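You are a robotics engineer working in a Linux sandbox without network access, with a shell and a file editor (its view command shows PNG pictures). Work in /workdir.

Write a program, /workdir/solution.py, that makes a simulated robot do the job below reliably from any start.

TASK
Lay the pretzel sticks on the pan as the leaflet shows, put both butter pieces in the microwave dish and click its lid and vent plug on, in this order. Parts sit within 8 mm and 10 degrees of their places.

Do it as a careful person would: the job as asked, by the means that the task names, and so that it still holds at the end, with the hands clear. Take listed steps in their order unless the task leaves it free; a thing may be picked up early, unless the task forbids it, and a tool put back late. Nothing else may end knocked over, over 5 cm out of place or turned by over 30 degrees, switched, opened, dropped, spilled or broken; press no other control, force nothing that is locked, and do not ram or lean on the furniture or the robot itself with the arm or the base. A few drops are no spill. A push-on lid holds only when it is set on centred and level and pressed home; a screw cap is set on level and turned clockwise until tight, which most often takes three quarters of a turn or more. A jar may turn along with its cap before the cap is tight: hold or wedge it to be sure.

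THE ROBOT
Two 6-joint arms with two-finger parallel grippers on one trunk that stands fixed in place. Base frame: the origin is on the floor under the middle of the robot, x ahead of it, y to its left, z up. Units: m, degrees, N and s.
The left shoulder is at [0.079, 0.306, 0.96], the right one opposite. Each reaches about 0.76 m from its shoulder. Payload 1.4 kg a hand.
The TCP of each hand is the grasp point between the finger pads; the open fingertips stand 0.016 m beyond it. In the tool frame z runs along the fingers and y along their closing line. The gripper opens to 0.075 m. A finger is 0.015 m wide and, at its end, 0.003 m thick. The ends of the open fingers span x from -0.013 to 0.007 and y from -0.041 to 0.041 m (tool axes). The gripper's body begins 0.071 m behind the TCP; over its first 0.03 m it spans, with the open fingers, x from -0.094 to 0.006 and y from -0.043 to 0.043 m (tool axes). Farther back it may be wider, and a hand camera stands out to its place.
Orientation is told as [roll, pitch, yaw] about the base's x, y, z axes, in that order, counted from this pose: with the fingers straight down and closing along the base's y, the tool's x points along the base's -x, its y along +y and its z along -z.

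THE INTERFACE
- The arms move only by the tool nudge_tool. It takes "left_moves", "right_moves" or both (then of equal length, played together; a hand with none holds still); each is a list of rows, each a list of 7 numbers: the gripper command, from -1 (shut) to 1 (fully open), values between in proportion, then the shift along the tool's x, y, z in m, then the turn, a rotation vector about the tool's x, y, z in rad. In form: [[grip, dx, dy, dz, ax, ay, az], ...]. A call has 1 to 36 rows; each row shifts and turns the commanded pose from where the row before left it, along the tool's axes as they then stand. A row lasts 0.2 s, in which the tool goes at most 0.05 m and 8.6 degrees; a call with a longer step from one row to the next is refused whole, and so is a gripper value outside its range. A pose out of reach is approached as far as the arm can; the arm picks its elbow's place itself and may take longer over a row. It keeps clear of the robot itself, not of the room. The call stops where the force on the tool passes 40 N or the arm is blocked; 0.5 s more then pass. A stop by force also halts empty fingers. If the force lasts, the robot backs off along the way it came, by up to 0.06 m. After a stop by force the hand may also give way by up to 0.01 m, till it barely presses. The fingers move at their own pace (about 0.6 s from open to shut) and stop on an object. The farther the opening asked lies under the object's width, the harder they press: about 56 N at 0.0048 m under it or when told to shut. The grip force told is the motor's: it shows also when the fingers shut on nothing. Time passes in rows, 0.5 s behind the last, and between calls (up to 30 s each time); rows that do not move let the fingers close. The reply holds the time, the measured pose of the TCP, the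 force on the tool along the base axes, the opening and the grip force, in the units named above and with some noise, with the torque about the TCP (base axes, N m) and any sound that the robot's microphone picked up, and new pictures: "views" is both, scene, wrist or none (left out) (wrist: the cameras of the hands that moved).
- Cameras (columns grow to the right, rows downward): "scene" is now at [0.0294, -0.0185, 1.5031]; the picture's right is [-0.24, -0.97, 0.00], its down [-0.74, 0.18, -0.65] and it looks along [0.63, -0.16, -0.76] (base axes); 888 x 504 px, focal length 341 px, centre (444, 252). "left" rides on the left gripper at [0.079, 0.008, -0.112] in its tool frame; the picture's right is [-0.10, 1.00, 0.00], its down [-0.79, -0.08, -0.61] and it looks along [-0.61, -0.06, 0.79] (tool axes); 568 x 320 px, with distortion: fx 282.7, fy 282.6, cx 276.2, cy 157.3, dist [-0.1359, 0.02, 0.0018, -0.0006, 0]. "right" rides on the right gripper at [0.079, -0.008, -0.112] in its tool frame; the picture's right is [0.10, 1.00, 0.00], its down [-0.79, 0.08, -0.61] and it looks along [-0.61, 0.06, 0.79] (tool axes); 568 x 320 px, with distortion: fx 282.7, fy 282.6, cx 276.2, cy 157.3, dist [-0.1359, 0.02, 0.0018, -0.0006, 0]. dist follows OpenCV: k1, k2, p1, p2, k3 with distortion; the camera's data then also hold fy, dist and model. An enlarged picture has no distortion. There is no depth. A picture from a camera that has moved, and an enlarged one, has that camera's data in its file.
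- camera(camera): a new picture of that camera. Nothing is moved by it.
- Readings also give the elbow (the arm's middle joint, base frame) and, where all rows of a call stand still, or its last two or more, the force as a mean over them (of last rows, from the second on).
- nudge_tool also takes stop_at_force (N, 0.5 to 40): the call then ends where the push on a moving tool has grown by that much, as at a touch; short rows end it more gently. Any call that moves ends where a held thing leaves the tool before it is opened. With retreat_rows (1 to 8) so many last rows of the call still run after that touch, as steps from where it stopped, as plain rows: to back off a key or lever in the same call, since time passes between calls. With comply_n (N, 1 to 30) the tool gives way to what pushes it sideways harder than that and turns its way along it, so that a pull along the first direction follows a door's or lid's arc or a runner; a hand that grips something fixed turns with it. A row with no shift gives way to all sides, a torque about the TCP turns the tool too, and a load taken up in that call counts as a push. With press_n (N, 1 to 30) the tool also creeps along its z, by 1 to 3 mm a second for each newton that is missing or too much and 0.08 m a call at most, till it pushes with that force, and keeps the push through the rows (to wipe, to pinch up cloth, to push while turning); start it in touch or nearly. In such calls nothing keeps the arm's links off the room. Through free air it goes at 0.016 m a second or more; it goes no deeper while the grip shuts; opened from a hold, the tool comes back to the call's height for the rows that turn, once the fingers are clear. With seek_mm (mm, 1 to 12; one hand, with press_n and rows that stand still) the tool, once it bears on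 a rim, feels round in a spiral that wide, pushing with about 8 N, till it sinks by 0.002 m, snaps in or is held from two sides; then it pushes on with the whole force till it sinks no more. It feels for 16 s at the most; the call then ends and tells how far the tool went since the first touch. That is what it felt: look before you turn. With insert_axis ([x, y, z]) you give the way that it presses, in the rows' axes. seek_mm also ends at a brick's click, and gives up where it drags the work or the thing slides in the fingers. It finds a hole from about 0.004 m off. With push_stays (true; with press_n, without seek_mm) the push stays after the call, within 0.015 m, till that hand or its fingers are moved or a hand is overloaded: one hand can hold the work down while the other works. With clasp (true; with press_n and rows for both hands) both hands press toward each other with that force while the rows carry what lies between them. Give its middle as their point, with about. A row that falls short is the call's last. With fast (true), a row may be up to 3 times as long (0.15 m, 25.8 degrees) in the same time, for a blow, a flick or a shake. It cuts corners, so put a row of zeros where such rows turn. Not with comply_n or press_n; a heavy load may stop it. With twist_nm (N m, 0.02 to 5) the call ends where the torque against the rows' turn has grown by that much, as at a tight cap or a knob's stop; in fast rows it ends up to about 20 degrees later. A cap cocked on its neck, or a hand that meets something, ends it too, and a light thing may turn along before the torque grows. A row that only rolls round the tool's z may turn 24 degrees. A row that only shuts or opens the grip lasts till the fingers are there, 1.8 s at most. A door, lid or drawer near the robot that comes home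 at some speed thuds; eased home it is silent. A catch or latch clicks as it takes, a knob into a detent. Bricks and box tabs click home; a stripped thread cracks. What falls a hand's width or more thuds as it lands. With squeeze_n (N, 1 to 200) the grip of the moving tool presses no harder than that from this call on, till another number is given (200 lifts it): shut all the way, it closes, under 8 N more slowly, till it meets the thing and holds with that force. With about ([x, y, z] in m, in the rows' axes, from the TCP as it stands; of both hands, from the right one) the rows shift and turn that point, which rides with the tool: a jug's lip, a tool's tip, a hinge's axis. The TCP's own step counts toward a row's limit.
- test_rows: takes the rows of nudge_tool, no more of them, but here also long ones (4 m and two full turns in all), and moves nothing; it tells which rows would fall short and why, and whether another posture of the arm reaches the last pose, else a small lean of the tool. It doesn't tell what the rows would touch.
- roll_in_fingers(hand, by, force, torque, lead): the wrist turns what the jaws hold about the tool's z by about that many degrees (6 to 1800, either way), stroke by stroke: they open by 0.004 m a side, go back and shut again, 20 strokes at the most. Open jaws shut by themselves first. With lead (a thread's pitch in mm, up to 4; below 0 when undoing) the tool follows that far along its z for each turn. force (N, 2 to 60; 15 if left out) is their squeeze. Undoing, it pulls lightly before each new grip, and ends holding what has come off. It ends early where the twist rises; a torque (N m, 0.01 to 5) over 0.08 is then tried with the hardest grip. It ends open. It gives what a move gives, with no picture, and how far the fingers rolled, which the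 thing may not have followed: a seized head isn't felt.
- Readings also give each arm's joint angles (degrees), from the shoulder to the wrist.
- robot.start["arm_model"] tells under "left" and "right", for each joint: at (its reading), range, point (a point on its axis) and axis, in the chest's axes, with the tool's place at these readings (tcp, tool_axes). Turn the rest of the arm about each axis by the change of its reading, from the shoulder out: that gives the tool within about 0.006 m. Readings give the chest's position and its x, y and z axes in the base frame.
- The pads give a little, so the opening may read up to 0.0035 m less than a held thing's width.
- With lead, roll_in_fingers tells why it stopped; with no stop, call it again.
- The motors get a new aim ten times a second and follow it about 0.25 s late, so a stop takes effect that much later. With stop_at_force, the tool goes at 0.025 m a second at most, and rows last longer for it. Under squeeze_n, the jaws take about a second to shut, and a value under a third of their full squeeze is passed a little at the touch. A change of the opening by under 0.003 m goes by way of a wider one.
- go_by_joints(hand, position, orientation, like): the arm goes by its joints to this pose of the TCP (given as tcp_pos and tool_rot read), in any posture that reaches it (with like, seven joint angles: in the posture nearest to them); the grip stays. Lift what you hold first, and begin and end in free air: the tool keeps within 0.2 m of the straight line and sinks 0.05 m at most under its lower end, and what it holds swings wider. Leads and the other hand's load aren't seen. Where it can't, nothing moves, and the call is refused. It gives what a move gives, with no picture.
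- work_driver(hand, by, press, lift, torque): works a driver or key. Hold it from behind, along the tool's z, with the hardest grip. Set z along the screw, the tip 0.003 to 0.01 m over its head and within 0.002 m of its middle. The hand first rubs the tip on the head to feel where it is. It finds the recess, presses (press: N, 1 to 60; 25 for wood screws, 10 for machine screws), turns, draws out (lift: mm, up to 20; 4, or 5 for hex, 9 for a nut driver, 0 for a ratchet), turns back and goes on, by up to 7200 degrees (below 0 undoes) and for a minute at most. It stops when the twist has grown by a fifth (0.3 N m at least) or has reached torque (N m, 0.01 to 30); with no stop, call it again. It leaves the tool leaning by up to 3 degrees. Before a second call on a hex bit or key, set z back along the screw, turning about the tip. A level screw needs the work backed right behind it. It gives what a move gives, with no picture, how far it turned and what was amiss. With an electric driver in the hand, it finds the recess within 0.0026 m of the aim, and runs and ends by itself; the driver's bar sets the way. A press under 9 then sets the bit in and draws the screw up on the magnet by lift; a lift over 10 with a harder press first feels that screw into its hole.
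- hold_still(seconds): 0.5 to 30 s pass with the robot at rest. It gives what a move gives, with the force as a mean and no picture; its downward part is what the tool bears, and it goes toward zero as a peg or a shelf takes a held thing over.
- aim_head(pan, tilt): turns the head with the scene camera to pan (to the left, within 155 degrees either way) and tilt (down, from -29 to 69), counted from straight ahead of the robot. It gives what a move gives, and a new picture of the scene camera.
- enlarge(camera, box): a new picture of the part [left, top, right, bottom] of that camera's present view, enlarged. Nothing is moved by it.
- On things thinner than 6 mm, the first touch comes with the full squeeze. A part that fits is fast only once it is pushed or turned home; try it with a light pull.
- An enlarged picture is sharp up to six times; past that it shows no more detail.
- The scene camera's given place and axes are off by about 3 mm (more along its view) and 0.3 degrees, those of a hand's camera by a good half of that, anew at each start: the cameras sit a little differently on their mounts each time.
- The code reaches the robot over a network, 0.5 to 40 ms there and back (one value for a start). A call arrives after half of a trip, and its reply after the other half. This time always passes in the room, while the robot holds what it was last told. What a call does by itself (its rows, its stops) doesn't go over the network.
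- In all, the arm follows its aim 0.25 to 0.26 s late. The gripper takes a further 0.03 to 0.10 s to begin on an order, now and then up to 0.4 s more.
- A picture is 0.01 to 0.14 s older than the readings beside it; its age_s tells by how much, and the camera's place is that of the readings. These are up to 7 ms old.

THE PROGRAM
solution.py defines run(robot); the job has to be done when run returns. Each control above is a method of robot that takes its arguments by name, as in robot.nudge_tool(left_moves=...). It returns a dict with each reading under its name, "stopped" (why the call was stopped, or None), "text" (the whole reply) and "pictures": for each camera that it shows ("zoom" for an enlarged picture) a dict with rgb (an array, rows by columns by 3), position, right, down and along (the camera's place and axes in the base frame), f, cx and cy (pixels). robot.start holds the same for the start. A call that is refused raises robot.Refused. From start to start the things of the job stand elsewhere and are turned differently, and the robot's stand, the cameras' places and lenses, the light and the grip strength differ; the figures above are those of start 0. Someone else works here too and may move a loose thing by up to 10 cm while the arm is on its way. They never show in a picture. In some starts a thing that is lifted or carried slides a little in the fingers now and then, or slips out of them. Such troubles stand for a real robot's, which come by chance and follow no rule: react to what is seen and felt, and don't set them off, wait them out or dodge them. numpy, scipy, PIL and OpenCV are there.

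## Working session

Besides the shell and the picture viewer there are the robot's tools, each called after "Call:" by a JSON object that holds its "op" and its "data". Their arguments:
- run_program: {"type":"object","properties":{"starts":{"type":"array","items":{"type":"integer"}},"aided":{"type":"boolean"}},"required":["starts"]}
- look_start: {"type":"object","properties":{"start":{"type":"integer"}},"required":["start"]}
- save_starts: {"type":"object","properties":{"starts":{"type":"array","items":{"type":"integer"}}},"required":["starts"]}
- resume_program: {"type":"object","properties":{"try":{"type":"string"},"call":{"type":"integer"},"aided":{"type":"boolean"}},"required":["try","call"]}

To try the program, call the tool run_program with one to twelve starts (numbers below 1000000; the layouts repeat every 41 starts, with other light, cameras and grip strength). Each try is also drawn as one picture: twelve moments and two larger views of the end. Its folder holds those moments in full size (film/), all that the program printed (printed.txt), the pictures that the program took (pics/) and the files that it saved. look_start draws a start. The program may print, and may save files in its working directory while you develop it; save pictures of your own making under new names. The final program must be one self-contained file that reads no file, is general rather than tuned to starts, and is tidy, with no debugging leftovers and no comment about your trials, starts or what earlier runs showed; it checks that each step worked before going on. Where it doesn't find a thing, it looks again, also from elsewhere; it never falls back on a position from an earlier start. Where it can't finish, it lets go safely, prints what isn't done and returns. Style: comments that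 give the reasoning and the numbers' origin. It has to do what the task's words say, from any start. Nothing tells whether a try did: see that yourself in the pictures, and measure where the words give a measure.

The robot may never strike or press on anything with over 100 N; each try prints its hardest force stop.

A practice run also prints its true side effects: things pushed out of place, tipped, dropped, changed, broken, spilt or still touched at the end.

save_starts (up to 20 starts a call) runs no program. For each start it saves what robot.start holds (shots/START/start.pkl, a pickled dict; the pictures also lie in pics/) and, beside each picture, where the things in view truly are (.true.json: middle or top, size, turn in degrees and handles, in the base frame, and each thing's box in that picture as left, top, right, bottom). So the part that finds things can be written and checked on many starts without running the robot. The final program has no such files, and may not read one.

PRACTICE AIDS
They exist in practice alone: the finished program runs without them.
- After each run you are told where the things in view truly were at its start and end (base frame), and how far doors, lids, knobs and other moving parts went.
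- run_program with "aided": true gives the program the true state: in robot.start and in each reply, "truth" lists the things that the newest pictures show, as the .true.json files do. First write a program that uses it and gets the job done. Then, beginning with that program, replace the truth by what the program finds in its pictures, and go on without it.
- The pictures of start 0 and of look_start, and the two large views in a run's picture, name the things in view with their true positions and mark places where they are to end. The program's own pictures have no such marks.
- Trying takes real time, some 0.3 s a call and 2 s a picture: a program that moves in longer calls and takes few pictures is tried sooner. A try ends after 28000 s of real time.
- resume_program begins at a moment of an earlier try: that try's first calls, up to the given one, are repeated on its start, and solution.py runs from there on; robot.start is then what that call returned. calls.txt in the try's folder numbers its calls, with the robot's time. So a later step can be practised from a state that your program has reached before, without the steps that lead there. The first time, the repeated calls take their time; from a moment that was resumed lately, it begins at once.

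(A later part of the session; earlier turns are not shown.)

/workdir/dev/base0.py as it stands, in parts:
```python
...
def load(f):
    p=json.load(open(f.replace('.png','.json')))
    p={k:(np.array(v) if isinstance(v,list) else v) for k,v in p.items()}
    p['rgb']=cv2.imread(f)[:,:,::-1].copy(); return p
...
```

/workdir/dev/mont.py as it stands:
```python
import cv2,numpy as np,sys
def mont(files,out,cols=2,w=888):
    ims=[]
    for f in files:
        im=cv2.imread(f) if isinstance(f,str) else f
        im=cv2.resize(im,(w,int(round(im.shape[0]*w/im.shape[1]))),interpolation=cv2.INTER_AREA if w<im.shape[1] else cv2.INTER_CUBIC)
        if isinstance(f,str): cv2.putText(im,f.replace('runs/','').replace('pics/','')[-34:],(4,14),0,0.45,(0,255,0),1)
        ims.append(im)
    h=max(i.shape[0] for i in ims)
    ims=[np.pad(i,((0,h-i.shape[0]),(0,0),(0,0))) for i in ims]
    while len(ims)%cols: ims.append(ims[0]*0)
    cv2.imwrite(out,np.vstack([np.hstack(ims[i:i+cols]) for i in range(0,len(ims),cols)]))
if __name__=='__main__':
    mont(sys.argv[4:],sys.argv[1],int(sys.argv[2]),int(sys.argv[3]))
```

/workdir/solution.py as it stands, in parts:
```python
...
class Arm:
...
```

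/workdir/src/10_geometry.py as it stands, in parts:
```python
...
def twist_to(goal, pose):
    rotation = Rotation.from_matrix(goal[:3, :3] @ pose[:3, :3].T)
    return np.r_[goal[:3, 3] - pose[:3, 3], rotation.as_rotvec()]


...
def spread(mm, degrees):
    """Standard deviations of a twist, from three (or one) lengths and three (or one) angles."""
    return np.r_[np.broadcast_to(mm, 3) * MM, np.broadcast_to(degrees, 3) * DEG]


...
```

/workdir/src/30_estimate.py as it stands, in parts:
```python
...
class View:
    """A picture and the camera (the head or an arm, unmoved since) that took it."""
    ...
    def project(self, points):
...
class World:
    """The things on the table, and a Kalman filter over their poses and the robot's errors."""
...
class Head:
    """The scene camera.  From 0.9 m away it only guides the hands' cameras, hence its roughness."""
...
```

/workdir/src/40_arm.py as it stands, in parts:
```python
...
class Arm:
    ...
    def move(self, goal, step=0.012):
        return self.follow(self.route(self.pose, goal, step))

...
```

View /workdir/start0/pics/000_scene.png

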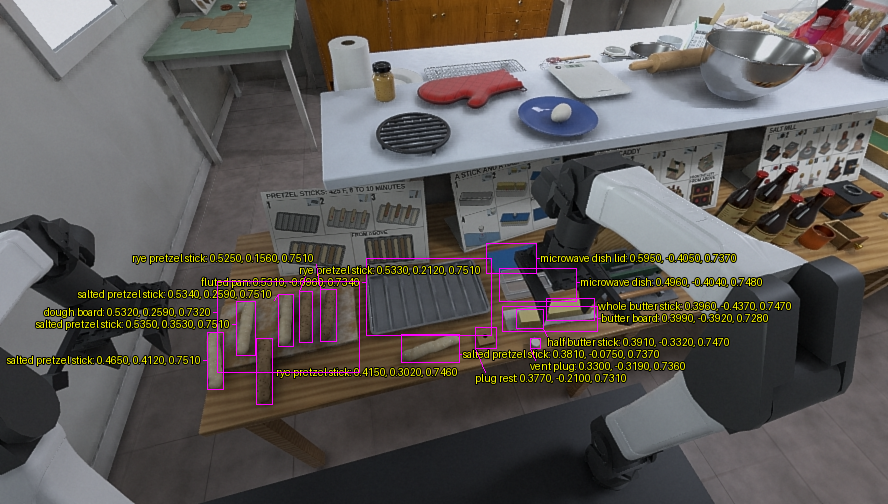

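```bash
cd /workdir && cat dev/e2.py; ls runs/007_start14 runs/007_start14/pics | head -40; cat runs/007_start14/calls.txt | head -12; python3 dev/mont.py /tmp/m.png 2 900 runs/007_start14/pics/00[4-7]_zoom.png; cat shots/14/pics/000_scene.true.json | head -60
```

```text
def run(robot):
    np.set_printoptions(precision=2,suppress=True,linewidth=200,sign=' ',floatmode='fixed')
    log=[]; A=Arm(robot,'right',log); f=open('j.txt','w')
    for p,R in (([.38,-.35,.83],rpy(0,-15,0)),([.55,-.3,.83],rpy(0,-25,0))):
        A.go(p,R); q0=ik('right',A.cp,A.cR)[0]; print(q0,file=f)
        for a in list(np.arange(0,1.6,.15))+[1.5,0]+list(np.arange(-.3,-1.7,-.15))+[5,5,-5,-5,2,-2]:
            d=a*np.array([.4,1,1,.7,.5,.7]); T=chain('right',q0+d)[2]
            r=A.go(T[:3,3],T[:3,:3]); q=qof(A); print('%5.2f'%a,q-q0,q0+d-q,r['right_contact_force'],file=f)
    for g in (.5,0,-.5,-1):
        A.grip=g; r=A.go(A.cp,views='wrist')
    r=robot.enlarge(camera='right',box=[0,0,568,320]); print({k:v if k!='rgb' else v.shape for k,v in r['pictures']['zoom'].items()})
    r=robot.enlarge(camera='right',box=[140,40,420,200]); print({k:v if k!='rgb' else v.shape for k,v in r['pictures']['zoom'].items()})
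    L=Arm(robot,'left',log); L.go([.2,.52,1.0],rpy(0,0,30))
    A.grip=0; A.go([.33,-.1,1.0],rpy(0,-15,0))
    robot.aim_head(pan=0,tilt=50)
    for R in (rpy(0,-35,0),rpy(35,0,90),rpy(-30,0,90),rotvec([0,-.9,0])@rpy(0,0,90),rotvec([0,-.9,0])@rpy(0,-80,90),rotvec([0,.9,0])@rpy(0,-80,90)):
        if ik('right',np.array([.33,0,1.1]),R)[0] is None: continue
        A.go([.33,0,1.1],R); log.append(robot.enlarge(camera='scene',box=[244,120,684,370]))
    pickle.dump(log,open('log.pkl','wb'))
runs/007_start14:
calls.txt
film
film.png
log.pkl
log.txt
pics
printed.txt
solution.py

runs/007_start14/pics:
000_left.json
000_left.png
000_right.json
000_right.png
000_scene.json
000_scene.png
003_scene.json
003_scene.png
004_zoom.json
004_zoom.png
005_zoom.json
005_zoom.png
006_zoom.json
006_zoom.png
007_zoom.json
007_zoom.png
009_left.json
009_left.png
011_left.json
011_left.png
012_left.json
012_left.png
013_left.json
013_left.png
015_left.json
015_left.png
016_left.json
016_left.png
017_left.json
1 2.8 s nudge_tool
2 4.1 s nudge_tool
3 5.2 s aim_head
4 5.3 s enlarge
5 5.3 s enlarge
6 5.3 s enlarge
7 5.4 s enlarge
8 7.9 s nudge_tool
9 10.2 s nudge_tool
10 11.8 s nudge_tool
11 13.7 s nudge_tool
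12 16.2 s nudge_tool
{"time_s": 0.0, "things": [{"name": "fluted pan", "centre": [0.47, -0.005, 0.734], "size": [0.299, 0.176, 0.018], "yaw": -90.0, "tilt": 0, "foot_top_z": [0.725, 0.743], "box": [411, 180, 556, 270]}, {"name": "salted pretzel stick", "centre": [0.46, 0.489, 0.751], "size": [0.145, 0.027, 0.023], "yaw": 0.0, "tilt": 0, "foot_top_z": [0.739, 0.762], "box": [258, 164, 289, 216]}, {"name": "rye pretzel stick", "centre": [0.329, 0.034, 0.737], "size": [0.145, 0.027, 0.023], "yaw": 92.0, "tilt": 0, "foot_top_z": [0.725, 0.748], "box": [423, 267, 492, 287]}, {"name": "salted pretzel stick", "centre": [0.464, 0.442, 0.751], "size": [0.145, 0.027, 0.023], "yaw": -1.0, "tilt": 0, "foot_top_z": [0.739, 0.762], "box": [278, 166, 309, 218]}, {"name": "rye pretzel stick", "centre": [0.337, 0.39, 0.737], "size": [0.145, 0.027, 0.023], "yaw": 101.0, "tilt": 0, "foot_top_z": [0.725, 0.748], "box": [264, 239, 331, 252]}, {"name": "salted pretzel stick", "centre": [0.456, 0.254, 0.751], "size": [0.145, 0.027, 0.023], "yaw": 1.0, "tilt": 0, "foot_top_z": [0.739, 0.762], "box": [359, 181, 383, 236]}, {"name": "rye pretzel stick", "centre": [0.452, 0.157, 0.737], "size": [0.145, 0.027, 0.023], "yaw": -180.0, "tilt": 108, "foot_top_z": [0.721, 0.754], "box": [402, 191, 423, 247]}, {"name": "salted pretzel stick", "centre": [0.479, 0.353, 0.751], "size": [0.145, 0.027, 0.023], "yaw": 0.0, "tilt": 0, "foot_top_z": [0.739, 0.762], "box": [319, 166, 346, 219]}, {"name": "microwave dish", "centre": [0.441, -0.286, 0.748], "size": [0.206, 0.072, 0.046], "yaw": -88.0, "tilt": 0, "foot_top_z": [0.725, 0.771], "box": [562, 228, 669, 279]}, {"name": "whole butter stick", "centre": [0.31, -0.317, 0.746], "size": [0.12, 0.032, 0.032], "yaw": 99.0, "tilt": 10, "foot_top_z": [0.725, 0.767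], "box": [595, 305, 665, 324]}, {"name": "half butter stick", "centre": [0.664, -0.048, 0.741], "size": [0.06, 0.032, 0.032], "yaw": 36.0, "tilt": 0, "foot_top_z": [0.725, 0.757], "box": [502, 144, 526, 174]}, {"name": "microwave dish lid", "centre": [0.545, -0.305, 0.737], "size": [0.212, 0.078, 0.025], "yaw": -90.0, "tilt": 0, "foot_top_z": [0.725, 0.75], "box": [572, 206, 667, 241]}, {"name": "vent plug", "centre": [0.33, 0.264, 0.736], "size": [0.022, 0.022, 0.023], "yaw": -127.0, "tilt": 0, "foot_top_z": [0.725, 0.748], "box": [346, 251, 358, 263]}, {"name": "plug rest", "centre": [0.327, -0.11, 0.731], "size": [0.04, 0.04, 0.013], "yaw": -90.0, "tilt": 0, "foot_top_z": [0.725, 0.738], "box": [514, 280, 536, 303]}, {"name": "butter board", "centre": [0.348, -0.303, 0.728], "size": [0.235, 0.058, 0.006], "yaw": -94.0, "tilt": 0, "foot_top_z": [0.725, 0.731], "box": [560, 273, 677, 326]}, {"name": "dough board", "centre": [0.46, 0.348, 0.732], "size": [0.335, 0.18, 0.014], "yaw": -90.0, "tilt": 0, "foot_top_z": [0.725, 0.739], "box": [251, 162, 413, 250]}]}
```

View /tmp/m.png

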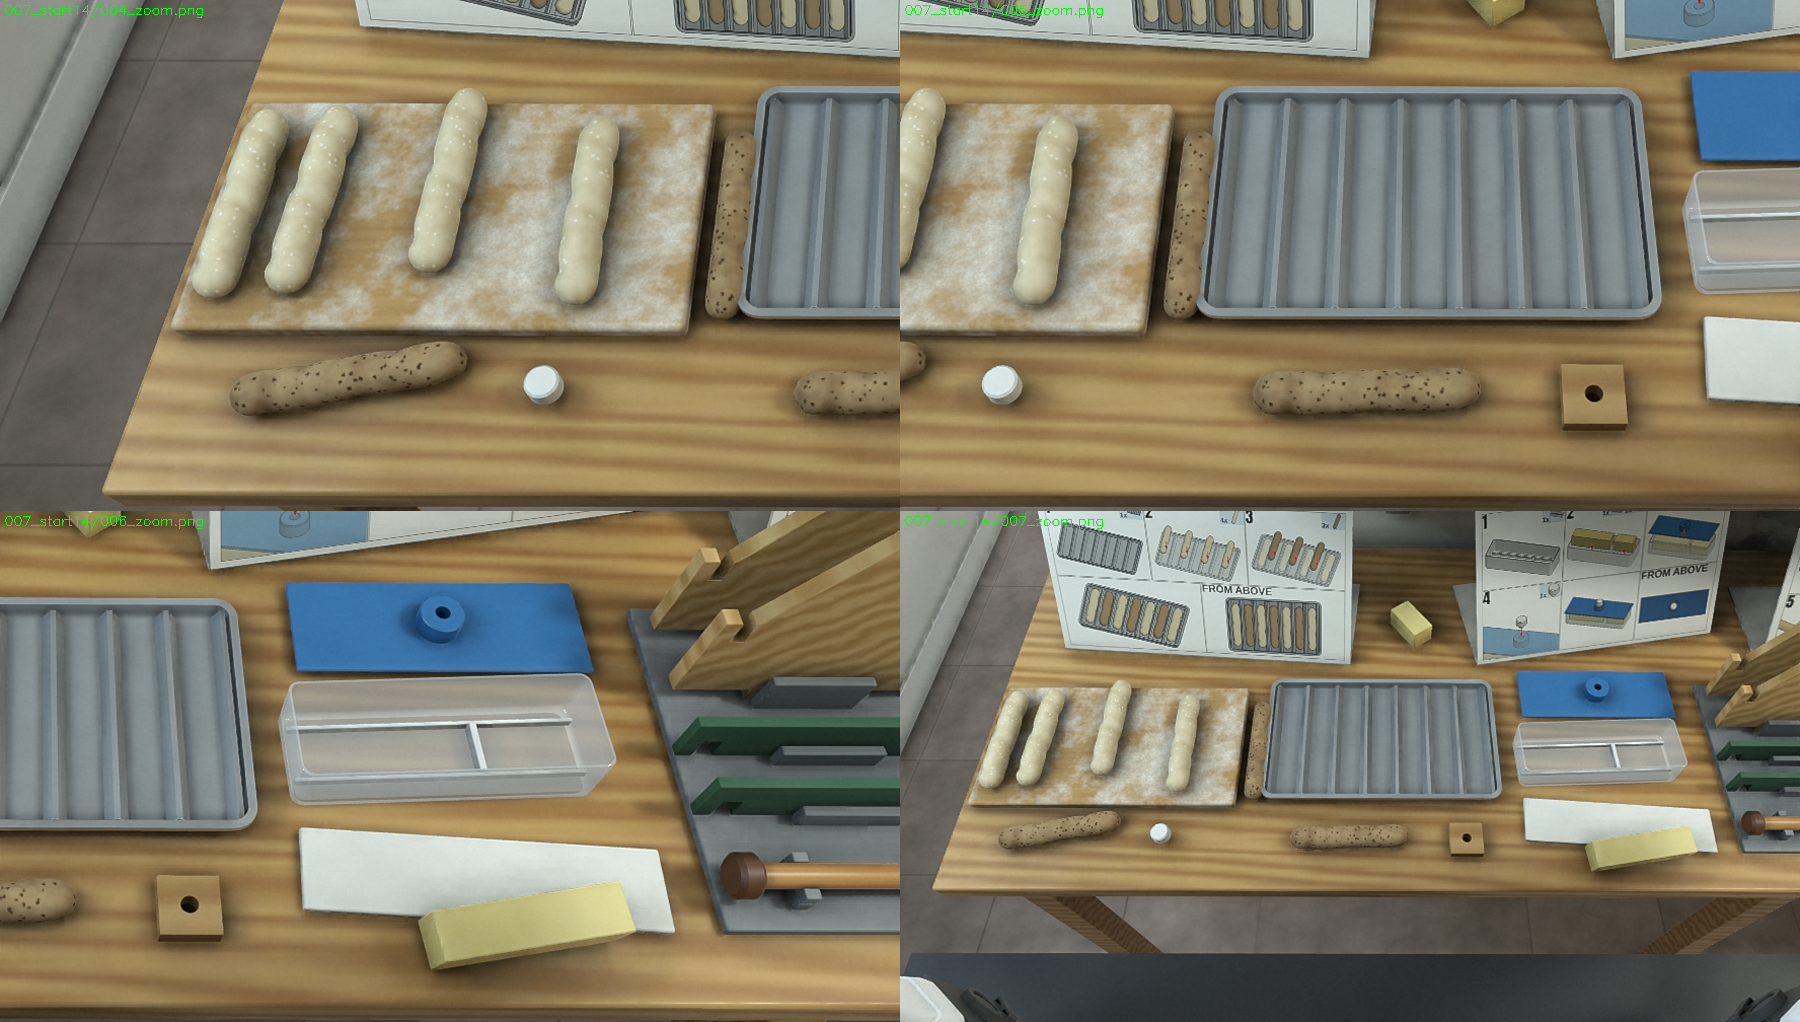

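```bash
cd /workdir && cat runs/007_start14/solution.py | tail -50; cat runs/007_start14/pics/004_zoom.json; echo; cat runs/007_start14/pics/005_zoom.json; echo; cat runs/007_start14/pics/009_left.json; python3 - <<'E'
import pickle
L=pickle.load(open('/workdir/runs/007_start14/log.pkl','rb'))
print(len(L)); r=L[10]
print(type(r))
if isinstance(r,dict):
  for k,v in r.items():
    if k not in('pictures','truth'): print(k,v)
E
```

```text
class Arm:
    def __init__(s,robot,hand,log):
        s.robot=robot; s.hand=hand; s.log=log; s.read(robot.start); s.cp=s.p.copy(); s.cR=s.R.copy(); s.grip=1
    def read(s,r):
        s.p=np.array(r[s.hand+'_tcp_pos']); s.R=rpy(*r[s.hand+'_tool_rot']); s.r=r
    def go(s,p,R=None,step=0.04,extra=0,**kw):
        R=s.cR if R is None else R; p=np.array(p,float)
        w=logrot(s.cR.T@R); n=int(max(1,np.ceil(np.linalg.norm(p-s.cp)/step),np.ceil(np.linalg.norm(w)/0.14)))
        rows=[]; Rk=s.cR
        for k in range(n):
            rows.append([s.grip,*(Rk.T@(p-s.cp)/n),*(w/n)]); Rk=Rk@rotvec(w/n)
        rows+=[[s.grip,0,0,0,0,0,0]]*extra
        t=time.time()
        r=s.robot.nudge_tool(**{s.hand+'_moves':[[float(x) for x in row] for row in rows]},**kw)
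        s.cp=p; s.cR=R; s.read(r)
        if r['stopped']: s.cp=s.p.copy(); s.cR=s.R.copy()
        s.log.append(dict({k:v for k,v in r.items() if k!='pictures'},hand=s.hand,cp=p,cR=R,pictures=r.get('pictures')))
        say(s.hand[0],'%.1f'%r['clock'],np.round(p,4),'err',np.round((s.p-p)*1e3,1),np.round(np.degrees(logrot(s.R@R.T)),1),'F',r[s.hand+'_contact_force'],r[s.hand+'_finger_gap'],r['stopped'] or '','%.1fs'%(time.time()-t))
        return r
def proj(p,X):
    d=np.array(X)-p['position']; z=d@p['along']
    return np.stack([p['cx']+p['f']*(d@p['right'])/z,p['cy']+p['f']*(d@p['down'])/z],-1)
def survey(robot,c,log):
    r=robot.aim_head(pan=0,tilt=58); p=r['pictures']['scene']; log.append(r)
    for y0,y1 in ((.2,.68),(-.08,.4),(-.38,.08),(-.38,.68)):
        u=proj(p,[[c[0]+x,c[1]+y,.73] for x in (-.07,.33) for y in (y0,y1)])
        log.append(robot.enlarge(camera='scene',box=[int(v) for v in (*u.min(0),*u.max(0))]))
def run(robot):
    log=[]; L=Arm(robot,'left',log); Rr=Arm(robot,'right',log)
    T={t['name']:t for t in robot.start['truth']}
    c=np.array(T['fluted pan']['centre'])
    rest=np.round((c[:2]-[.148,.105]-[.277,-.16])/.05)*.05+[.277,-.16]
    rng=np.random.default_rng(int(c[0]*1e4))
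    Rr.go([.2,-.52,1.0],rpy(0,0,-30));L.go([.2,.52,1.0],rpy(0,0,30))
    survey(robot,rest,log)
    for A in (L,Rr):
        s=SIDE[A.hand]
        A.go([.33,.15*s,.93],rpy(0,-10,0))
        k=0; n=0
        while k<20:
            n+=1
            p=c+rng.uniform([-.14,-.13,.06],[.03,.13,.22]); R=rpy(rng.uniform(-15,15),rng.uniform(-28,5),rng.uniform(-50,50)-s*20)
            q,d=ik(A.hand,p,R); W=p+R@[-.044,0,-.1663]
            if d>.505 or abs(q[5])>110 or q[3]>85 or W[0]>rest[0]+.15: continue
            v=R.T@(c-p)-[.079,0,-.112]
            if v@[-.45,0,.89]/np.linalg.norm(v)<.9: continue
            r=A.go(p,R,views='wrist',extra=1); k+=1
        A.go([.33,.15*s,.93],rpy(0,-10,0))
        A.go([.2,.52*s,1.0],rpy(0,0,30*s))
    pickle.dump(log,open('log.pkl','wb'))
{"position": [0.0229, 0.0001, 1.4919], "right": [0.0008, -1.0, 0.0], "down": [-0.8478, -0.0007, -0.5303], "along": [0.5303, 0.0004, -0.8478], "f": 1248.3, "cx": 962.6, "cy": 172.3, "age_s": 0.037}
{"position": [0.0229, 0.0001, 1.4919], "right": [0.0008, -1.0, 0.0], "down": [-0.8478, -0.0007, -0.5303], "along": [0.5303, 0.0004, -0.8478], "f": 1248.3, "cx": 526.9, "cy": 172.3, "age_s": 0.033}
{"position": [0.3093, 0.128, 0.9424], "right": [0.8529, 0.4816, 0.2015], "down": [0.2611, -0.7277, 0.6343], "along": [0.4521, -0.4884, -0.7464], "f": 282.7, "cx": 276.2, "cy": 157.3, "fy": 282.6, "dist": [-0.1359, 0.02, 0.0018, -0.0006, 0], "model": "radial", "age_s": 0.05}53
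<class 'dict'>
stopped None
text clock: 13.7
left_tcp_pos: [0.3956, 0.104, 0.9103]
left_tool_rot: [-10.6, -24.5, 2.3]
left_contact_force: [1.9, -0.3, -0.2]
left_wrist_torque: [0.01, -0.08, -0.01]
left_finger_gap: 0.075
left_gripper_force: 0.0
left_joint angles: [28.5, 12.0, 0.0, 108.9, 32.6, 92.9, 27.8]
left_elbow: [0.1259, 0.264, 1.218]
right_tcp_pos: [0.1983, -0.5197, 1.0001]
right_tool_rot: [-0.2, -0.1, -30.2]
right_contact_force: [-0.8, 3.2, -1.8]
right_wrist_torque: [-0.01, 0.01, -0.05]
right_finger_gap: 0.075
right_gripper_force: 0.0
right_joint angles: [-53.8, 5.8, 0.0, 93.9, 80.1, 90.2, -23.6]
right_elbow: [0.088, -0.338, 1.2231]
left joints allow a turn about the tool's z of: [150.0, -90.0]
chest position: [-0.0001, -0.0001, 0.9599]
chest axes: [[1.0, 0.0, 0.0], [0.0, 1.0, 0.0], [0.0, 0.0, 1.0]]
head pan, tilt: [0.0, 58.0]
clock 13.7
left_tcp_pos [0.3956, 0.104, 0.9103]
left_tool_rot [-10.6, -24.5, 2.3]
left_contact_force [1.9, -0.3, -0.2]
left_wrist_torque [0.01, -0.08, -0.01]
left_finger_gap 0.075
left_gripper_force 0.0
left_joint angles [28.5, 12.0, 0.0, 108.9, 32.6, 92.9, 27.8]
left_elbow [0.1259, 0.264, 1.218]
right_tcp_pos [0.1983, -0.5197, 1.0001]
right_tool_rot [-0.2, -0.1, -30.2]
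right_contact_force [-0.8, 3.2, -1.8]
right_wrist_torque [-0.01, 0.01, -0.05]
right_finger_gap 0.075
right_gripper_force 0.0
right_joint angles [-53.8, 5.8, 0.0, 93.9, 80.1, 90.2, -23.6]
right_elbow [0.088, -0.338, 1.2231]
left joints allow a turn about the tool's z of [150.0, -90.0]
chest position [-0.0001, -0.0001, 0.9599]
chest axes [[1.0, 0.0, 0.0], [0.0, 1.0, 0.0], [0.0, 0.0, 1.0]]
head pan, tilt [0.0, 58.0]
hand left
cp [0.39267399 0.10346779 0.91195166]
cR [[-0.91110311  0.03215813  0.4109221 ]
 [-0.04368273  0.98380371 -0.17384501]
 [-0.40985721 -0.17634093 -0.89494186]]
```

```bash
cd /workdir && cat > build.sh <<'E'
#!/bin/bash
# build.sh [dev files...] : concatenates src/*.py (and dev hooks) into solution.py
out=${OUT:-solution.py}
: > $out
first=1
for f in src/*.py "$@"; do
  [ $first = 1 ] || printf '\n\n' >> $out
  first=0
  cat $f >> $out
done
python3 -m py_compile $out && wc -l $out
E
chmod +x build.sh
cat > dev/x_survey.py <<'E'
import pickle
def run(robot):
    world=World(); head=Head(robot,world)
    arms=[Arm(robot,world,n) for n in ('left','right')]
    T={t['name']:t for t in robot.start['truth']}
    c=np.array(T['fluted pan']['centre'])
    rest=np.round((c[:2]-[.148,.105]-[.277,-.16])/.05)*.05+[.277,-.16]
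    for a in arms:
        a.move(a.park,0.045); print(a.name,np.round(twist_to(a.park,a.pose)/spread(1,1),1))
    log=[robot.start,robot.aim_head(pan=0,tilt=58)]
    wide=View(log[1]['pictures']['scene'],head)
    front,left=rest+[-.058,.643]
    for y0,y1 in ((.04,-.66),(-.34,-1.04)):
        px=wide.project([(front+x,left+y,TABLE) for x in (-.04,.47) for y in (y0,y1)])
        px=np.clip(px,0,[887,503])
        log.append(robot.enlarge(camera='scene',box=[int(v) for v in (*px.min(0),*px.max(0)+1)]))
    pickle.dump(log,open('survey.pkl','wb'))
E
./build.sh dev/x_survey.py
```

```text
943 solution.py
```

Call:
{"op": "run_program", "data": {"starts": [25,32,34,30,5,28,14,17,0,11], "aided": true}}

```text
start 25: the program ran to its end; ended at 7 s after 5 calls; force stops 0; side effects: none; picture: runs/009_start25/film.png
truly, at the start (base frame, m): fluted pan middle [0.42, -0.055, 0.734], turned -90.0 degrees; salted pretzel stick middle [0.423, 0.441, 0.751], turned 2.0 degrees; rye pretzel stick middle [0.43, 0.253, 0.751], turned 1.0 degrees; salted pretzel stick middle [0.429, 0.394, 0.751], turned 1.0 degrees; rye pretzel stick middle [0.421, 0.346, 0.751], turned 3.0 degrees; salted pretzel stick middle [0.426, 0.206, 0.751], turned 3.0 degrees; rye pretzel stick middle [0.318, 0.367, 0.737], turned 90.0 degrees; salted pretzel stick middle [0.263, 0.199, 0.737], turned 77.0 degrees; microwave dish middle [0.39, -0.361, 0.748], turned -93.0 degrees; whole butter stick middle [0.27, -0.371, 0.747], turned 106.0 degrees; half butter stick middle [0.561, -0.069, 0.741], turned 63.0 degrees; microwave dish lid middle [0.518, -0.357, 0.737], turned -90.0 degrees; vent plug middle [0.327, -0.243, 0.735], turned 59.0 degrees; plug rest middle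 [0.277, -0.16, 0.731], turned -90.0 degrees; butter board middle [0.29, -0.355, 0.728], turned -89.0 degrees; dough board middle [0.427, 0.3, 0.732], turned -88.0 degrees
truly, at the end (base frame, m): fluted pan middle [0.42, -0.055, 0.734], turned -90.0 degrees; salted pretzel stick middle [0.423, 0.441, 0.751], turned 2.0 degrees; rye pretzel stick middle [0.43, 0.253, 0.751], turned 1.0 degrees; salted pretzel stick middle [0.429, 0.394, 0.751], turned 1.0 degrees; rye pretzel stick middle [0.421, 0.346, 0.751], turned 3.0 degrees; salted pretzel stick middle [0.426, 0.206, 0.751], turned 3.0 degrees; rye pretzel stick middle [0.318, 0.367, 0.737], turned 90.0 degrees; salted pretzel stick middle [0.263, 0.199, 0.737], turned 77.0 degrees; microwave dish middle [0.39, -0.361, 0.748], turned -93.0 degrees; whole butter stick middle [0.27, -0.371, 0.747], turned 106.0 degrees; half butter stick middle [0.561, -0.069, 0.741], turned 63.0 degrees; microwave dish lid middle [0.518, -0.357, 0.737], turned -90.0 degrees; vent plug middle [0.327, -0.243, 0.735], turned 59.0 degrees; caddy handle middle [0.292, -0.605, 0.751], turned 0.0 degrees; caddy slat middle [0.347, -0.6, 0.753], turned -90.0 degrees; butter board middle [0.29, -0.355, 0.728], turned -89.0 degrees
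left [-1.1  1.   2.9  0.4 -0.5  0.3]
right [ 0.1 -0.5  3.9 -0.5 -1.  -0. ]

start 32: the program ran to its end; ended at 6 s after 5 calls; force stops 0; side effects: none; picture: runs/009_start32/film.png
truly, at the start (base frame, m): fluted pan middle [0.517, -0.018, 0.734], turned -89.0 degrees; salted pretzel stick middle [0.51, 0.489, 0.751], turned 0.0 degrees; rye pretzel stick middle [0.457, 0.324, 0.751], turned -160.0 degrees; salted pretzel stick middle [0.514, 0.442, 0.751], turned -1.0 degrees; rye pretzel stick middle [0.505, 0.395, 0.751], turned 1.0 degrees; salted pretzel stick middle [0.506, 0.254, 0.751], turned 1.0 degrees; rye pretzel stick middle [0.515, 0.207, 0.751], turned -1.0 degrees; salted pretzel stick middle [0.386, 0.194, 0.737], turned -94.0 degrees; microwave dish middle [0.49, -0.315, 0.748], turned -98.0 degrees; whole butter stick middle [0.39, -0.35, 0.747], turned -90.0 degrees; half butter stick middle [0.348, -0.171, 0.745], turned -30.0 degrees; microwave dish lid middle [0.595, -0.305, 0.737], turned -90.0 degrees; vent plug middle [0.363, -0.241, 0.742], turned 122.0 degrees; butter board middle [0.39, -0.305, 0.728], turned -90.0 degrees; plug rest middle [0.377, -0.11, 0.731], turned -90.0 degrees; dough board middle [0.51, 0.348, 0.732], turned -90.0 degrees
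truly, at the end (base frame, m): fluted pan middle [0.517, -0.018, 0.734], turned -89.0 degrees; salted pretzel stick middle [0.51, 0.489, 0.751], turned 0.0 degrees; rye pretzel stick middle [0.457, 0.324, 0.751], turned -160.0 degrees; salted pretzel stick middle [0.514, 0.442, 0.751], turned -1.0 degrees; rye pretzel stick middle [0.505, 0.395, 0.751], turned 1.0 degrees; salted pretzel stick middle [0.506, 0.254, 0.751], turned 1.0 degrees; rye pretzel stick middle [0.515, 0.207, 0.751], turned -1.0 degrees; salted pretzel stick middle [0.386, 0.194, 0.737], turned -94.0 degrees; microwave dish middle [0.49, -0.315, 0.748], turned -98.0 degrees; whole butter stick middle [0.39, -0.35, 0.747], turned -90.0 degrees; half butter stick middle [0.348, -0.171, 0.745], turned -30.0 degrees; microwave dish lid middle [0.595, -0.305, 0.737], turned -90.0 degrees; vent plug middle [0.363, -0.241, 0.742], turned 122.0 degrees; caddy handle middle [0.392, -0.555, 0.751], turned 0.0 degrees; caddy slat middle [0.447, -0.55, 0.753], turned -90.0 degrees; butter board middle [0.39, -0.305, 0.728], turned -90.0 degrees
left [ 0.5  0.3 -0.5 -0.3  0.1  0.1]
right [ 1.6 -1.8  1.6 -0.2 -0.5 -0. ]

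start 34: the program ran to its end; ended at 5 s after 5 calls; force stops 0; side effects: none; picture: runs/009_start34/film.png
truly, at the start (base frame, m): fluted pan middle [0.566, -0.117, 0.734], turned -90.0 degrees; salted pretzel stick middle [0.563, 0.394, 0.751], turned 0.0 degrees; rye pretzel stick middle [0.563, 0.206, 0.751], turned -1.0 degrees; salted pretzel stick middle [0.44, 0.342, 0.737], turned -85.0 degrees; rye pretzel stick middle [0.558, 0.3, 0.751], turned 1.0 degrees; salted pretzel stick middle [0.558, 0.159, 0.751], turned 1.0 degrees; rye pretzel stick middle [0.567, 0.112, 0.751], turned -1.0 degrees; salted pretzel stick middle [0.42, 0.166, 0.737], turned 80.0 degrees; microwave dish middle [0.55, -0.425, 0.748], turned 87.0 degrees; whole butter stick middle [0.433, -0.375, 0.747], turned 49.0 degrees; half butter stick middle [0.426, -0.085, 0.741], turned -128.0 degrees; microwave dish lid middle [0.645, -0.405, 0.737], turned -90.0 degrees; vent plug middle [0.425, -0.003, 0.736], turned 155.0 degrees; plug rest middle [0.427, -0.21, 0.731], turned -90.0 degrees; butter board middle [0.456, -0.411, 0.728], turned -91.0 degrees; dough board middle [0.563, 0.253, 0.732], turned -90.0 degrees
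truly, at the end (base frame, m): fluted pan middle [0.566, -0.117, 0.734], turned -90.0 degrees; salted pretzel stick middle [0.563, 0.394, 0.751], turned 0.0 degrees; rye pretzel stick middle [0.563, 0.206, 0.751], turned -1.0 degrees; salted pretzel stick middle [0.44, 0.342, 0.737], turned -85.0 degrees; rye pretzel stick middle [0.558, 0.3, 0.751], turned 1.0 degrees; salted pretzel stick middle [0.558, 0.159, 0.751], turned 1.0 degrees; rye pretzel stick middle [0.567, 0.112, 0.751], turned -1.0 degrees; salted pretzel stick middle [0.42, 0.166, 0.737], turned 80.0 degrees; microwave dish middle [0.55, -0.425, 0.748], turned 87.0 degrees; whole butter stick middle [0.433, -0.375, 0.747], turned 49.0 degrees; half butter stick middle [0.426, -0.085, 0.741], turned -128.0 degrees; microwave dish lid middle [0.645, -0.405, 0.737], turned -90.0 degrees; vent plug middle [0.425, -0.003, 0.736], turned 155.0 degrees; caddy handle middle [0.442, -0.655, 0.751], turned 0.0 degrees; butter board middle [0.456, -0.411, 0.728], turned -91.0 degrees; caddy slat middle [0.497, -0.65, 0.753], turned -90.0 degrees
left [ 0.9 -0.4 -1.1 -0.2 -0.1 -0. ]
right [-0.  -0.3  3.  -0.4 -0.6 -0.4]

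start 30: the program ran to its end; ended at 6 s after 5 calls; force stops 0; side effects: none; picture: runs/009_start30/film.png
truly, at the start (base frame, m): fluted pan middle [0.635, -0.012, 0.734], turned -89.0 degrees; salted pretzel stick middle [0.565, 0.472, 0.751], turned 2.0 degrees; rye pretzel stick middle [0.571, 0.284, 0.751], turned 1.0 degrees; salted pretzel stick middle [0.57, 0.425, 0.751], turned 1.0 degrees; rye pretzel stick middle [0.562, 0.378, 0.751], turned 3.0 degrees; salted pretzel stick middle [0.567, 0.237, 0.751], turned 3.0 degrees; rye pretzel stick middle [0.577, 0.19, 0.751], turned 1.0 degrees; salted pretzel stick middle [0.572, 0.331, 0.751], turned 1.0 degrees; microwave dish middle [0.59, -0.305, 0.748], turned -90.0 degrees; whole butter stick middle [0.437, -0.352, 0.741], turned 85.0 degrees; half butter stick middle [0.513, -0.278, 0.747], turned 69.0 degrees; microwave dish lid middle [0.7, -0.306, 0.737], turned -85.0 degrees; vent plug middle [0.438, -0.175, 0.736], turned 100.0 degrees; plug rest middle [0.477, -0.11, 0.731], turned -90.0 degrees; butter board middle [0.49, -0.305, 0.728], turned -90.0 degrees; dough board middle [0.569, 0.331, 0.732], turned -88.0 degrees
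truly, at the end (base frame, m): fluted pan middle [0.635, -0.012, 0.734], turned -89.0 degrees; salted pretzel stick middle [0.565, 0.472, 0.751], turned 2.0 degrees; rye pretzel stick middle [0.571, 0.284, 0.751], turned 1.0 degrees; salted pretzel stick middle [0.57, 0.425, 0.751], turned 1.0 degrees; rye pretzel stick middle [0.562, 0.378, 0.751], turned 3.0 degrees; salted pretzel stick middle [0.567, 0.237, 0.751], turned 3.0 degrees; rye pretzel stick middle [0.577, 0.19, 0.751], turned 1.0 degrees; salted pretzel stick middle [0.572, 0.331, 0.751], turned 1.0 degrees; microwave dish middle [0.59, -0.305, 0.748], turned -90.0 degrees; whole butter stick middle [0.437, -0.352, 0.741], turned 85.0 degrees; half butter stick middle [0.513, -0.278, 0.747], turned 69.0 degrees; microwave dish lid middle [0.7, -0.306, 0.737], turned -85.0 degrees; vent plug middle [0.438, -0.175, 0.736], turned 100.0 degrees; caddy handle middle [0.492, -0.555, 0.751], turned 0.0 degrees; caddy slat middle [0.547, -0.55, 0.753], turned -90.0 degrees; butter board middle [0.49, -0.305, 0.728], turned -90.0 degrees
left [-0.4 -0.   0.9 -0.3 -0.   0.1]
right [ 0.3  0.4  4.3 -0.1 -0.5 -0. ]

start 5: the program ran to its end; ended at 6 s after 5 calls; force stops 0; side effects: none; picture: runs/009_start5/film.png
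truly, at the start (base frame, m): fluted pan middle [0.472, -0.049, 0.734], turned -90.0 degrees; salted pretzel stick middle [0.46, 0.439, 0.751], turned 0.0 degrees; rye pretzel stick middle [0.326, 0.11, 0.737], turned -81.0 degrees; salted pretzel stick middle [0.565, 0.399, 0.737], turned 92.0 degrees; rye pretzel stick middle [0.339, 0.329, 0.737], turned 102.0 degrees; salted pretzel stick middle [0.491, 0.204, 0.751], turned -2.0 degrees; rye pretzel stick middle [0.464, 0.132, 0.751], turned -1.0 degrees; salted pretzel stick middle [0.447, 0.342, 0.751], turned 138.0 degrees; microwave dish middle [0.434, -0.358, 0.748], turned -83.0 degrees; whole butter stick middle [0.328, -0.393, 0.747], turned 100.0 degrees; half butter stick middle [0.305, -0.245, 0.746], turned -57.0 degrees; microwave dish lid middle [0.545, -0.368, 0.737], turned -93.0 degrees; vent plug middle [0.329, -0.044, 0.736], turned -108.0 degrees; plug rest middle [0.327, -0.16, 0.731], turned -90.0 degrees; butter board middle [0.34, -0.355, 0.728], turned -90.0 degrees; dough board middle [0.46, 0.298, 0.732], turned -90.0 degrees
truly, at the end (base frame, m): fluted pan middle [0.472, -0.049, 0.734], turned -90.0 degrees; salted pretzel stick middle [0.46, 0.439, 0.751], turned 0.0 degrees; rye pretzel stick middle [0.326, 0.11, 0.737], turned -81.0 degrees; salted pretzel stick middle [0.565, 0.399, 0.737], turned 92.0 degrees; rye pretzel stick middle [0.339, 0.329, 0.737], turned 102.0 degrees; salted pretzel stick middle [0.491, 0.204, 0.751], turned -2.0 degrees; rye pretzel stick middle [0.464, 0.132, 0.751], turned -1.0 degrees; salted pretzel stick middle [0.447, 0.342, 0.751], turned 138.0 degrees; microwave dish middle [0.434, -0.358, 0.748], turned -83.0 degrees; whole butter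 stick middle [0.328, -0.393, 0.747], turned 100.0 degrees; half butter stick middle [0.305, -0.245, 0.746], turned -57.0 degrees; microwave dish lid middle [0.545, -0.368, 0.737], turned -93.0 degrees; vent plug middle [0.329, -0.044, 0.736], turned -108.0 degrees; caddy handle middle [0.342, -0.605, 0.751], turned 0.0 degrees; caddy slat middle [0.397, -0.6, 0.753], turned -90.0 degrees; butter board middle [0.34, -0.355, 0.728], turned -90.0 degrees
left [ 0.1  0.4 -0.7 -0.6  0.1 -0.1]
right [ 0.4 -0.1  2.2 -0.5 -0.6 -0.3]

start 28: the program ran to its end; ended at 6 s after 5 calls; force stops 0; side effects: none; picture: runs/009_start28/film.png
truly, at the start (base frame, m): fluted pan middle [0.513, 0.035, 0.734], turned -89.0 degrees; salted pretzel stick middle [0.44, 0.549, 0.751], turned 12.0 degrees; rye pretzel stick middle [0.545, 0.357, 0.751], turned -175.0 degrees; salted pretzel stick middle [0.614, 0.503, 0.737], turned -89.0 degrees; rye pretzel stick middle [0.505, 0.445, 0.751], turned 1.0 degrees; salted pretzel stick middle [0.376, 0.365, 0.737], turned 71.0 degrees; rye pretzel stick middle [0.512, 0.293, 0.751], turned 8.0 degrees; salted pretzel stick middle [0.381, 0.152, 0.737], turned -96.0 degrees; microwave dish middle [0.49, -0.255, 0.748], turned -90.0 degrees; whole butter stick middle [0.374, -0.287, 0.747], turned 108.0 degrees; half butter stick middle [0.398, -0.165, 0.747], turned -142.0 degrees; microwave dish lid middle [0.588, -0.276, 0.737], turned -91.0 degrees; vent plug middle [0.326, 0.02, 0.736], turned 109.0 degrees; dough board middle [0.51, 0.398, 0.732], turned -90.0 degrees; plug rest middle [0.377, -0.06, 0.731], turned -90.0 degrees; butter board middle [0.39, -0.255, 0.728], turned -90.0 degrees
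truly, at the end (base frame, m): fluted pan middle [0.513, 0.035, 0.734], turned -89.0 degrees; salted pretzel stick middle [0.44, 0.549, 0.751], turned 12.0 degrees; rye pretzel stick middle [0.545, 0.357, 0.751], turned -175.0 degrees; salted pretzel stick middle [0.614, 0.503, 0.737], turned -89.0 degrees; rye pretzel stick middle [0.505, 0.445, 0.751], turned 1.0 degrees; salted pretzel stick middle [0.376, 0.365, 0.737], turned 71.0 degrees; rye pretzel stick middle [0.512, 0.293, 0.751], turned 8.0 degrees; salted pretzel stick middle [0.381, 0.152, 0.737], turned -96.0 degrees; microwave dish middle [0.49, -0.255, 0.748], turned -90.0 degrees; whole butter stick middle [0.374, -0.287, 0.747], turned 108.0 degrees; half butter stick middle [0.398, -0.165, 0.747], turned -142.0 degrees; microwave dish lid middle [0.588, -0.276, 0.737], turned -91.0 degrees; vent plug middle [0.326, 0.02, 0.736], turned 109.0 degrees; caddy handle middle [0.392, -0.505, 0.751], turned 0.0 degrees; caddy slat middle [0.447, -0.5, 0.753], turned -90.0 degrees; caddy slat middle [0.492, -0.5, 0.753], turned -90.0 degrees
left [-0.1  0.2 -0.1 -0.2  0.2 -0.2]
right [ 1.9  0.2  1.7 -0.2 -0.6 -0.2]

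start 14: the program ran to its end; ended at 6 s after 5 calls; force stops 0; side effects: none; picture: runs/009_start14/film.png
truly, at the start (base frame, m): fluted pan middle [0.47, -0.005, 0.734], turned -90.0 degrees; salted pretzel stick middle [0.46, 0.489, 0.751], turned 0.0 degrees; rye pretzel stick middle [0.329, 0.034, 0.737], turned 92.0 degrees; salted pretzel stick middle [0.464, 0.442, 0.751], turned -1.0 degrees; rye pretzel stick middle [0.337, 0.39, 0.737], turned 101.0 degrees; salted pretzel stick middle [0.456, 0.254, 0.751], turned 1.0 degrees; rye pretzel stick middle [0.452, 0.157, 0.737], turned -180.0 degrees; salted pretzel stick middle [0.479, 0.353, 0.751], turned 0.0 degrees; microwave dish middle [0.441, -0.286, 0.748], turned -88.0 degrees; whole butter stick middle [0.31, -0.317, 0.746], turned 99.0 degrees; half butter stick middle [0.664, -0.048, 0.741], turned 36.0 degrees; microwave dish lid middle [0.545, -0.305, 0.737], turned -90.0 degrees; vent plug middle [0.33, 0.264, 0.736], turned -127.0 degrees; plug rest middle [0.327, -0.11, 0.731], turned -90.0 degrees; butter board middle [0.348, -0.303, 0.728], turned -94.0 degrees; dough board middle [0.46, 0.348, 0.732], turned -90.0 degrees
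truly, at the end (base frame, m): fluted pan middle [0.47, -0.005, 0.734], turned -90.0 degrees; salted pretzel stick middle [0.46, 0.489, 0.751], turned 0.0 degrees; rye pretzel stick middle [0.329, 0.034, 0.737], turned 92.0 degrees; salted pretzel stick middle [0.464, 0.442, 0.751], turned -1.0 degrees; rye pretzel stick middle [0.337, 0.39, 0.737], turned 101.0 degrees; salted pretzel stick middle [0.456, 0.254, 0.751], turned 1.0 degrees; rye pretzel stick middle [0.452, 0.157, 0.737], turned -180.0 degrees; salted pretzel stick middle [0.479, 0.353, 0.751], turned 0.0 degrees; microwave dish middle [0.441, -0.286, 0.748], turned -88.0 degrees; whole butter stick middle [0.31, -0.317, 0.746], turned 99.0 degrees; half butter stick middle [0.664, -0.048, 0.741], turned 36.0 degrees; microwave dish lid middle [0.545, -0.305, 0.737], turned -90.0 degrees; vent plug middle [0.33, 0.264, 0.736], turned -127.0 degrees; caddy handle middle [0.342, -0.555, 0.751], turned 0.0 degrees; caddy slat middle [0.397, -0.55, 0.753], turned -90.0 degrees; caddy slat middle [0.442, -0.55, 0.753], turned -90.0 degrees
left [ 0.3  0.  -1.3 -0.3  0.   0.2]
right [ 1.2 -0.6  3.  -0.6 -0.5 -0.1]

start 17: the program ran to its end; ended at 5 s after 5 calls; force stops 0; side effects: none; picture: runs/009_start17/film.png
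truly, at the start (base frame, m): fluted pan middle [0.482, -0.107, 0.734], turned -86.0 degrees; salted pretzel stick middle [0.472, 0.399, 0.751], turned -1.0 degrees; rye pretzel stick middle [0.469, 0.211, 0.751], turned -2.0 degrees; salted pretzel stick middle [0.314, 0.231, 0.737], turned -119.0 degrees; rye pretzel stick middle [0.416, 0.343, 0.751], turned -4.0 degrees; salted pretzel stick middle [0.463, 0.164, 0.751], turned 0.0 degrees; rye pretzel stick middle [0.444, 0.054, 0.737], turned 4.0 degrees; salted pretzel stick middle [0.472, 0.258, 0.751], turned -2.0 degrees; microwave dish middle [0.452, -0.424, 0.748], turned -90.0 degrees; whole butter stick middle [0.315, -0.421, 0.747], turned 77.0 degrees; half butter stick middle [0.326, -0.315, 0.747], turned -88.0 degrees; microwave dish lid middle [0.545, -0.405, 0.737], turned -90.0 degrees; vent plug middle [0.316, -0.096, 0.736], turned 125.0 degrees; plug rest middle [0.327, -0.21, 0.731], turned -90.0 degrees; butter board middle [0.329, -0.392, 0.728], turned -88.0 degrees; dough board middle [0.469, 0.258, 0.732], turned -91.0 degrees
truly, at the end (base frame, m): fluted pan middle [0.482, -0.107, 0.734], turned -86.0 degrees; salted pretzel stick middle [0.472, 0.399, 0.751], turned -1.0 degrees; rye pretzel stick middle [0.469, 0.211, 0.751], turned -2.0 degrees; salted pretzel stick middle [0.314, 0.231, 0.737], turned -119.0 degrees; rye pretzel stick middle [0.416, 0.343, 0.751], turned -4.0 degrees; salted pretzel stick middle [0.463, 0.164, 0.751], turned 0.0 degrees; rye pretzel stick middle [0.444, 0.054, 0.737], turned 4.0 degrees; salted pretzel stick middle [0.472, 0.258, 0.751], turned -2.0 degrees; microwave dish middle [0.452, -0.424, 0.748], turned -90.0 degrees; whole butter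 stick middle [0.315, -0.421, 0.747], turned 77.0 degrees; half butter stick middle [0.326, -0.315, 0.747], turned -88.0 degrees; microwave dish lid middle [0.545, -0.405, 0.737], turned -90.0 degrees; vent plug middle [0.316, -0.096, 0.736], turned 125.0 degrees; butter board middle [0.329, -0.392, 0.728], turned -88.0 degrees; caddy handle middle [0.342, -0.655, 0.751], turned 0.0 degrees; caddy slat middle [0.397, -0.65, 0.753], turned -90.0 degrees
left [ 0.5  1.5 -1.3 -0.3  0.1  0.3]
right [ 0.2  0.4  1.5 -0.4 -0.5 -0.2]

start 0: the program ran to its end; ended at 6 s after 5 calls; force stops 0; side effects: none; picture: runs/009_start0/film.png
truly, at the start (base frame, m): fluted pan middle [0.531, -0.096, 0.734], turned -91.0 degrees; salted pretzel stick middle [0.465, 0.412, 0.751], turned 12.0 degrees; rye pretzel stick middle [0.533, 0.212, 0.751], turned -1.0 degrees; salted pretzel stick middle [0.535, 0.353, 0.751], turned -1.0 degrees; rye pretzel stick middle [0.415, 0.302, 0.746], turned -1.0 degrees; salted pretzel stick middle [0.381, -0.075, 0.737], turned 97.0 degrees; rye pretzel stick middle [0.525, 0.156, 0.751], turned 172.0 degrees; salted pretzel stick middle [0.534, 0.259, 0.751], turned 0.0 degrees; microwave dish middle [0.496, -0.404, 0.748], turned -92.0 degrees; whole butter stick middle [0.396, -0.437, 0.747], turned -95.0 degrees; half butter stick middle [0.391, -0.332, 0.747], turned 82.0 degrees; microwave dish lid middle [0.595, -0.405, 0.737], turned -90.0 degrees; vent plug middle [0.33, -0.319, 0.736], turned 46.0 degrees; plug rest middle [0.377, -0.21, 0.731], turned -90.0 degrees; dough board middle [0.532, 0.259, 0.732], turned -90.0 degrees; butter board middle [0.399, -0.392, 0.728], turned -95.0 degrees
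truly, at the end (base frame, m): fluted pan middle [0.531, -0.096, 0.734], turned -91.0 degrees; salted pretzel stick middle [0.465, 0.412, 0.751], turned 12.0 degrees; rye pretzel stick middle [0.533, 0.212, 0.751], turned -1.0 degrees; salted pretzel stick middle [0.535, 0.353, 0.751], turned -1.0 degrees; rye pretzel stick middle [0.415, 0.302, 0.746], turned -1.0 degrees; salted pretzel stick middle [0.381, -0.075, 0.737], turned 97.0 degrees; rye pretzel stick middle [0.525, 0.156, 0.751], turned 172.0 degrees; salted pretzel stick middle [0.534, 0.259, 0.751], turned 0.0 degrees; microwave dish middle [0.496, -0.404, 0.748], turned -92.0 degrees; whole butter stick middle [0.396, -0.437, 0.747], turned -95.0 degrees; half butter stick middle [0.391, -0.332, 0.747], turned 82.0 degrees; microwave dish lid middle [0.595, -0.405, 0.737], turned -90.0 degrees; vent plug middle [0.33, -0.319, 0.736], turned 46.0 degrees; caddy handle middle [0.392, -0.655, 0.751], turned 0.0 degrees; butter board middle [0.399, -0.392, 0.728], turned -95.0 degrees; caddy slat middle [0.447, -0.65, 0.753], turned -90.0 degrees
left [-1.3  0.2 -0.9 -0.3 -0.1  0.1]
right [ 1.4  1.3  1.1 -0.4 -0.8 -0.1]

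start 11: the program ran to its end; ended at 7 s after 5 calls; force stops 0; side effects: none; picture: runs/009_start11/film.png
truly, at the start (base frame, m): fluted pan middle [0.42, -0.063, 0.734], turned -92.0 degrees; salted pretzel stick middle [0.41, 0.439, 0.751], turned 0.0 degrees; rye pretzel stick middle [0.291, 0.255, 0.737], turned 98.0 degrees; salted pretzel stick middle [0.414, 0.392, 0.751], turned -1.0 degrees; rye pretzel stick middle [0.405, 0.345, 0.751], turned 1.0 degrees; salted pretzel stick middle [0.401, 0.246, 0.751], turned -173.0 degrees; rye pretzel stick middle [0.302, 0.136, 0.748], turned -10.0 degrees; salted pretzel stick middle [0.413, 0.298, 0.751], turned 0.0 degrees; microwave dish middle [0.396, -0.352, 0.748], turned -88.0 degrees; whole butter stick middle [0.292, -0.397, 0.747], turned -95.0 degrees; half butter stick middle [0.303, -0.276, 0.747], turned -95.0 degrees; microwave dish lid middle [0.495, -0.355, 0.737], turned -90.0 degrees; vent plug middle [0.299, -0.017, 0.736], turned 75.0 degrees; plug rest middle [0.277, -0.16, 0.731], turned -90.0 degrees; butter board middle [0.296, -0.352, 0.728], turned -95.0 degrees; dough board middle [0.41, 0.298, 0.732], turned -90.0 degrees
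truly, at the end (base frame, m): fluted pan middle [0.42, -0.063, 0.734], turned -92.0 degrees; salted pretzel stick middle [0.41, 0.439, 0.751], turned 0.0 degrees; rye pretzel stick middle [0.291, 0.255, 0.737], turned 98.0 degrees; salted pretzel stick middle [0.414, 0.392, 0.751], turned -1.0 degrees; rye pretzel stick middle [0.405, 0.345, 0.751], turned 1.0 degrees; salted pretzel stick middle [0.401, 0.246, 0.751], turned -173.0 degrees; rye pretzel stick middle [0.302, 0.136, 0.748], turned -10.0 degrees; salted pretzel stick middle [0.413, 0.298, 0.751], turned 0.0 degrees; microwave dish middle [0.396, -0.352, 0.748], turned -88.0 degrees; whole butter stick middle [0.292, -0.397, 0.747], turned -95.0 degrees; half butter stick middle [0.303, -0.276, 0.747], turned -95.0 degrees; microwave dish lid middle [0.495, -0.355, 0.737], turned -90.0 degrees; vent plug middle [0.299, -0.017, 0.736], turned 75.0 degrees; caddy handle middle [0.292, -0.605, 0.751], turned 0.0 degrees; caddy slat middle [0.347, -0.6, 0.753], turned -90.0 degrees; butter board middle [0.296, -0.352, 0.728], turned -95.0 degrees
left [-0.1 -0.2  1.7  0.1 -0.3  0.3]
right [ 0.3  0.   1.3 -0.2 -0.8 -0.2]
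```

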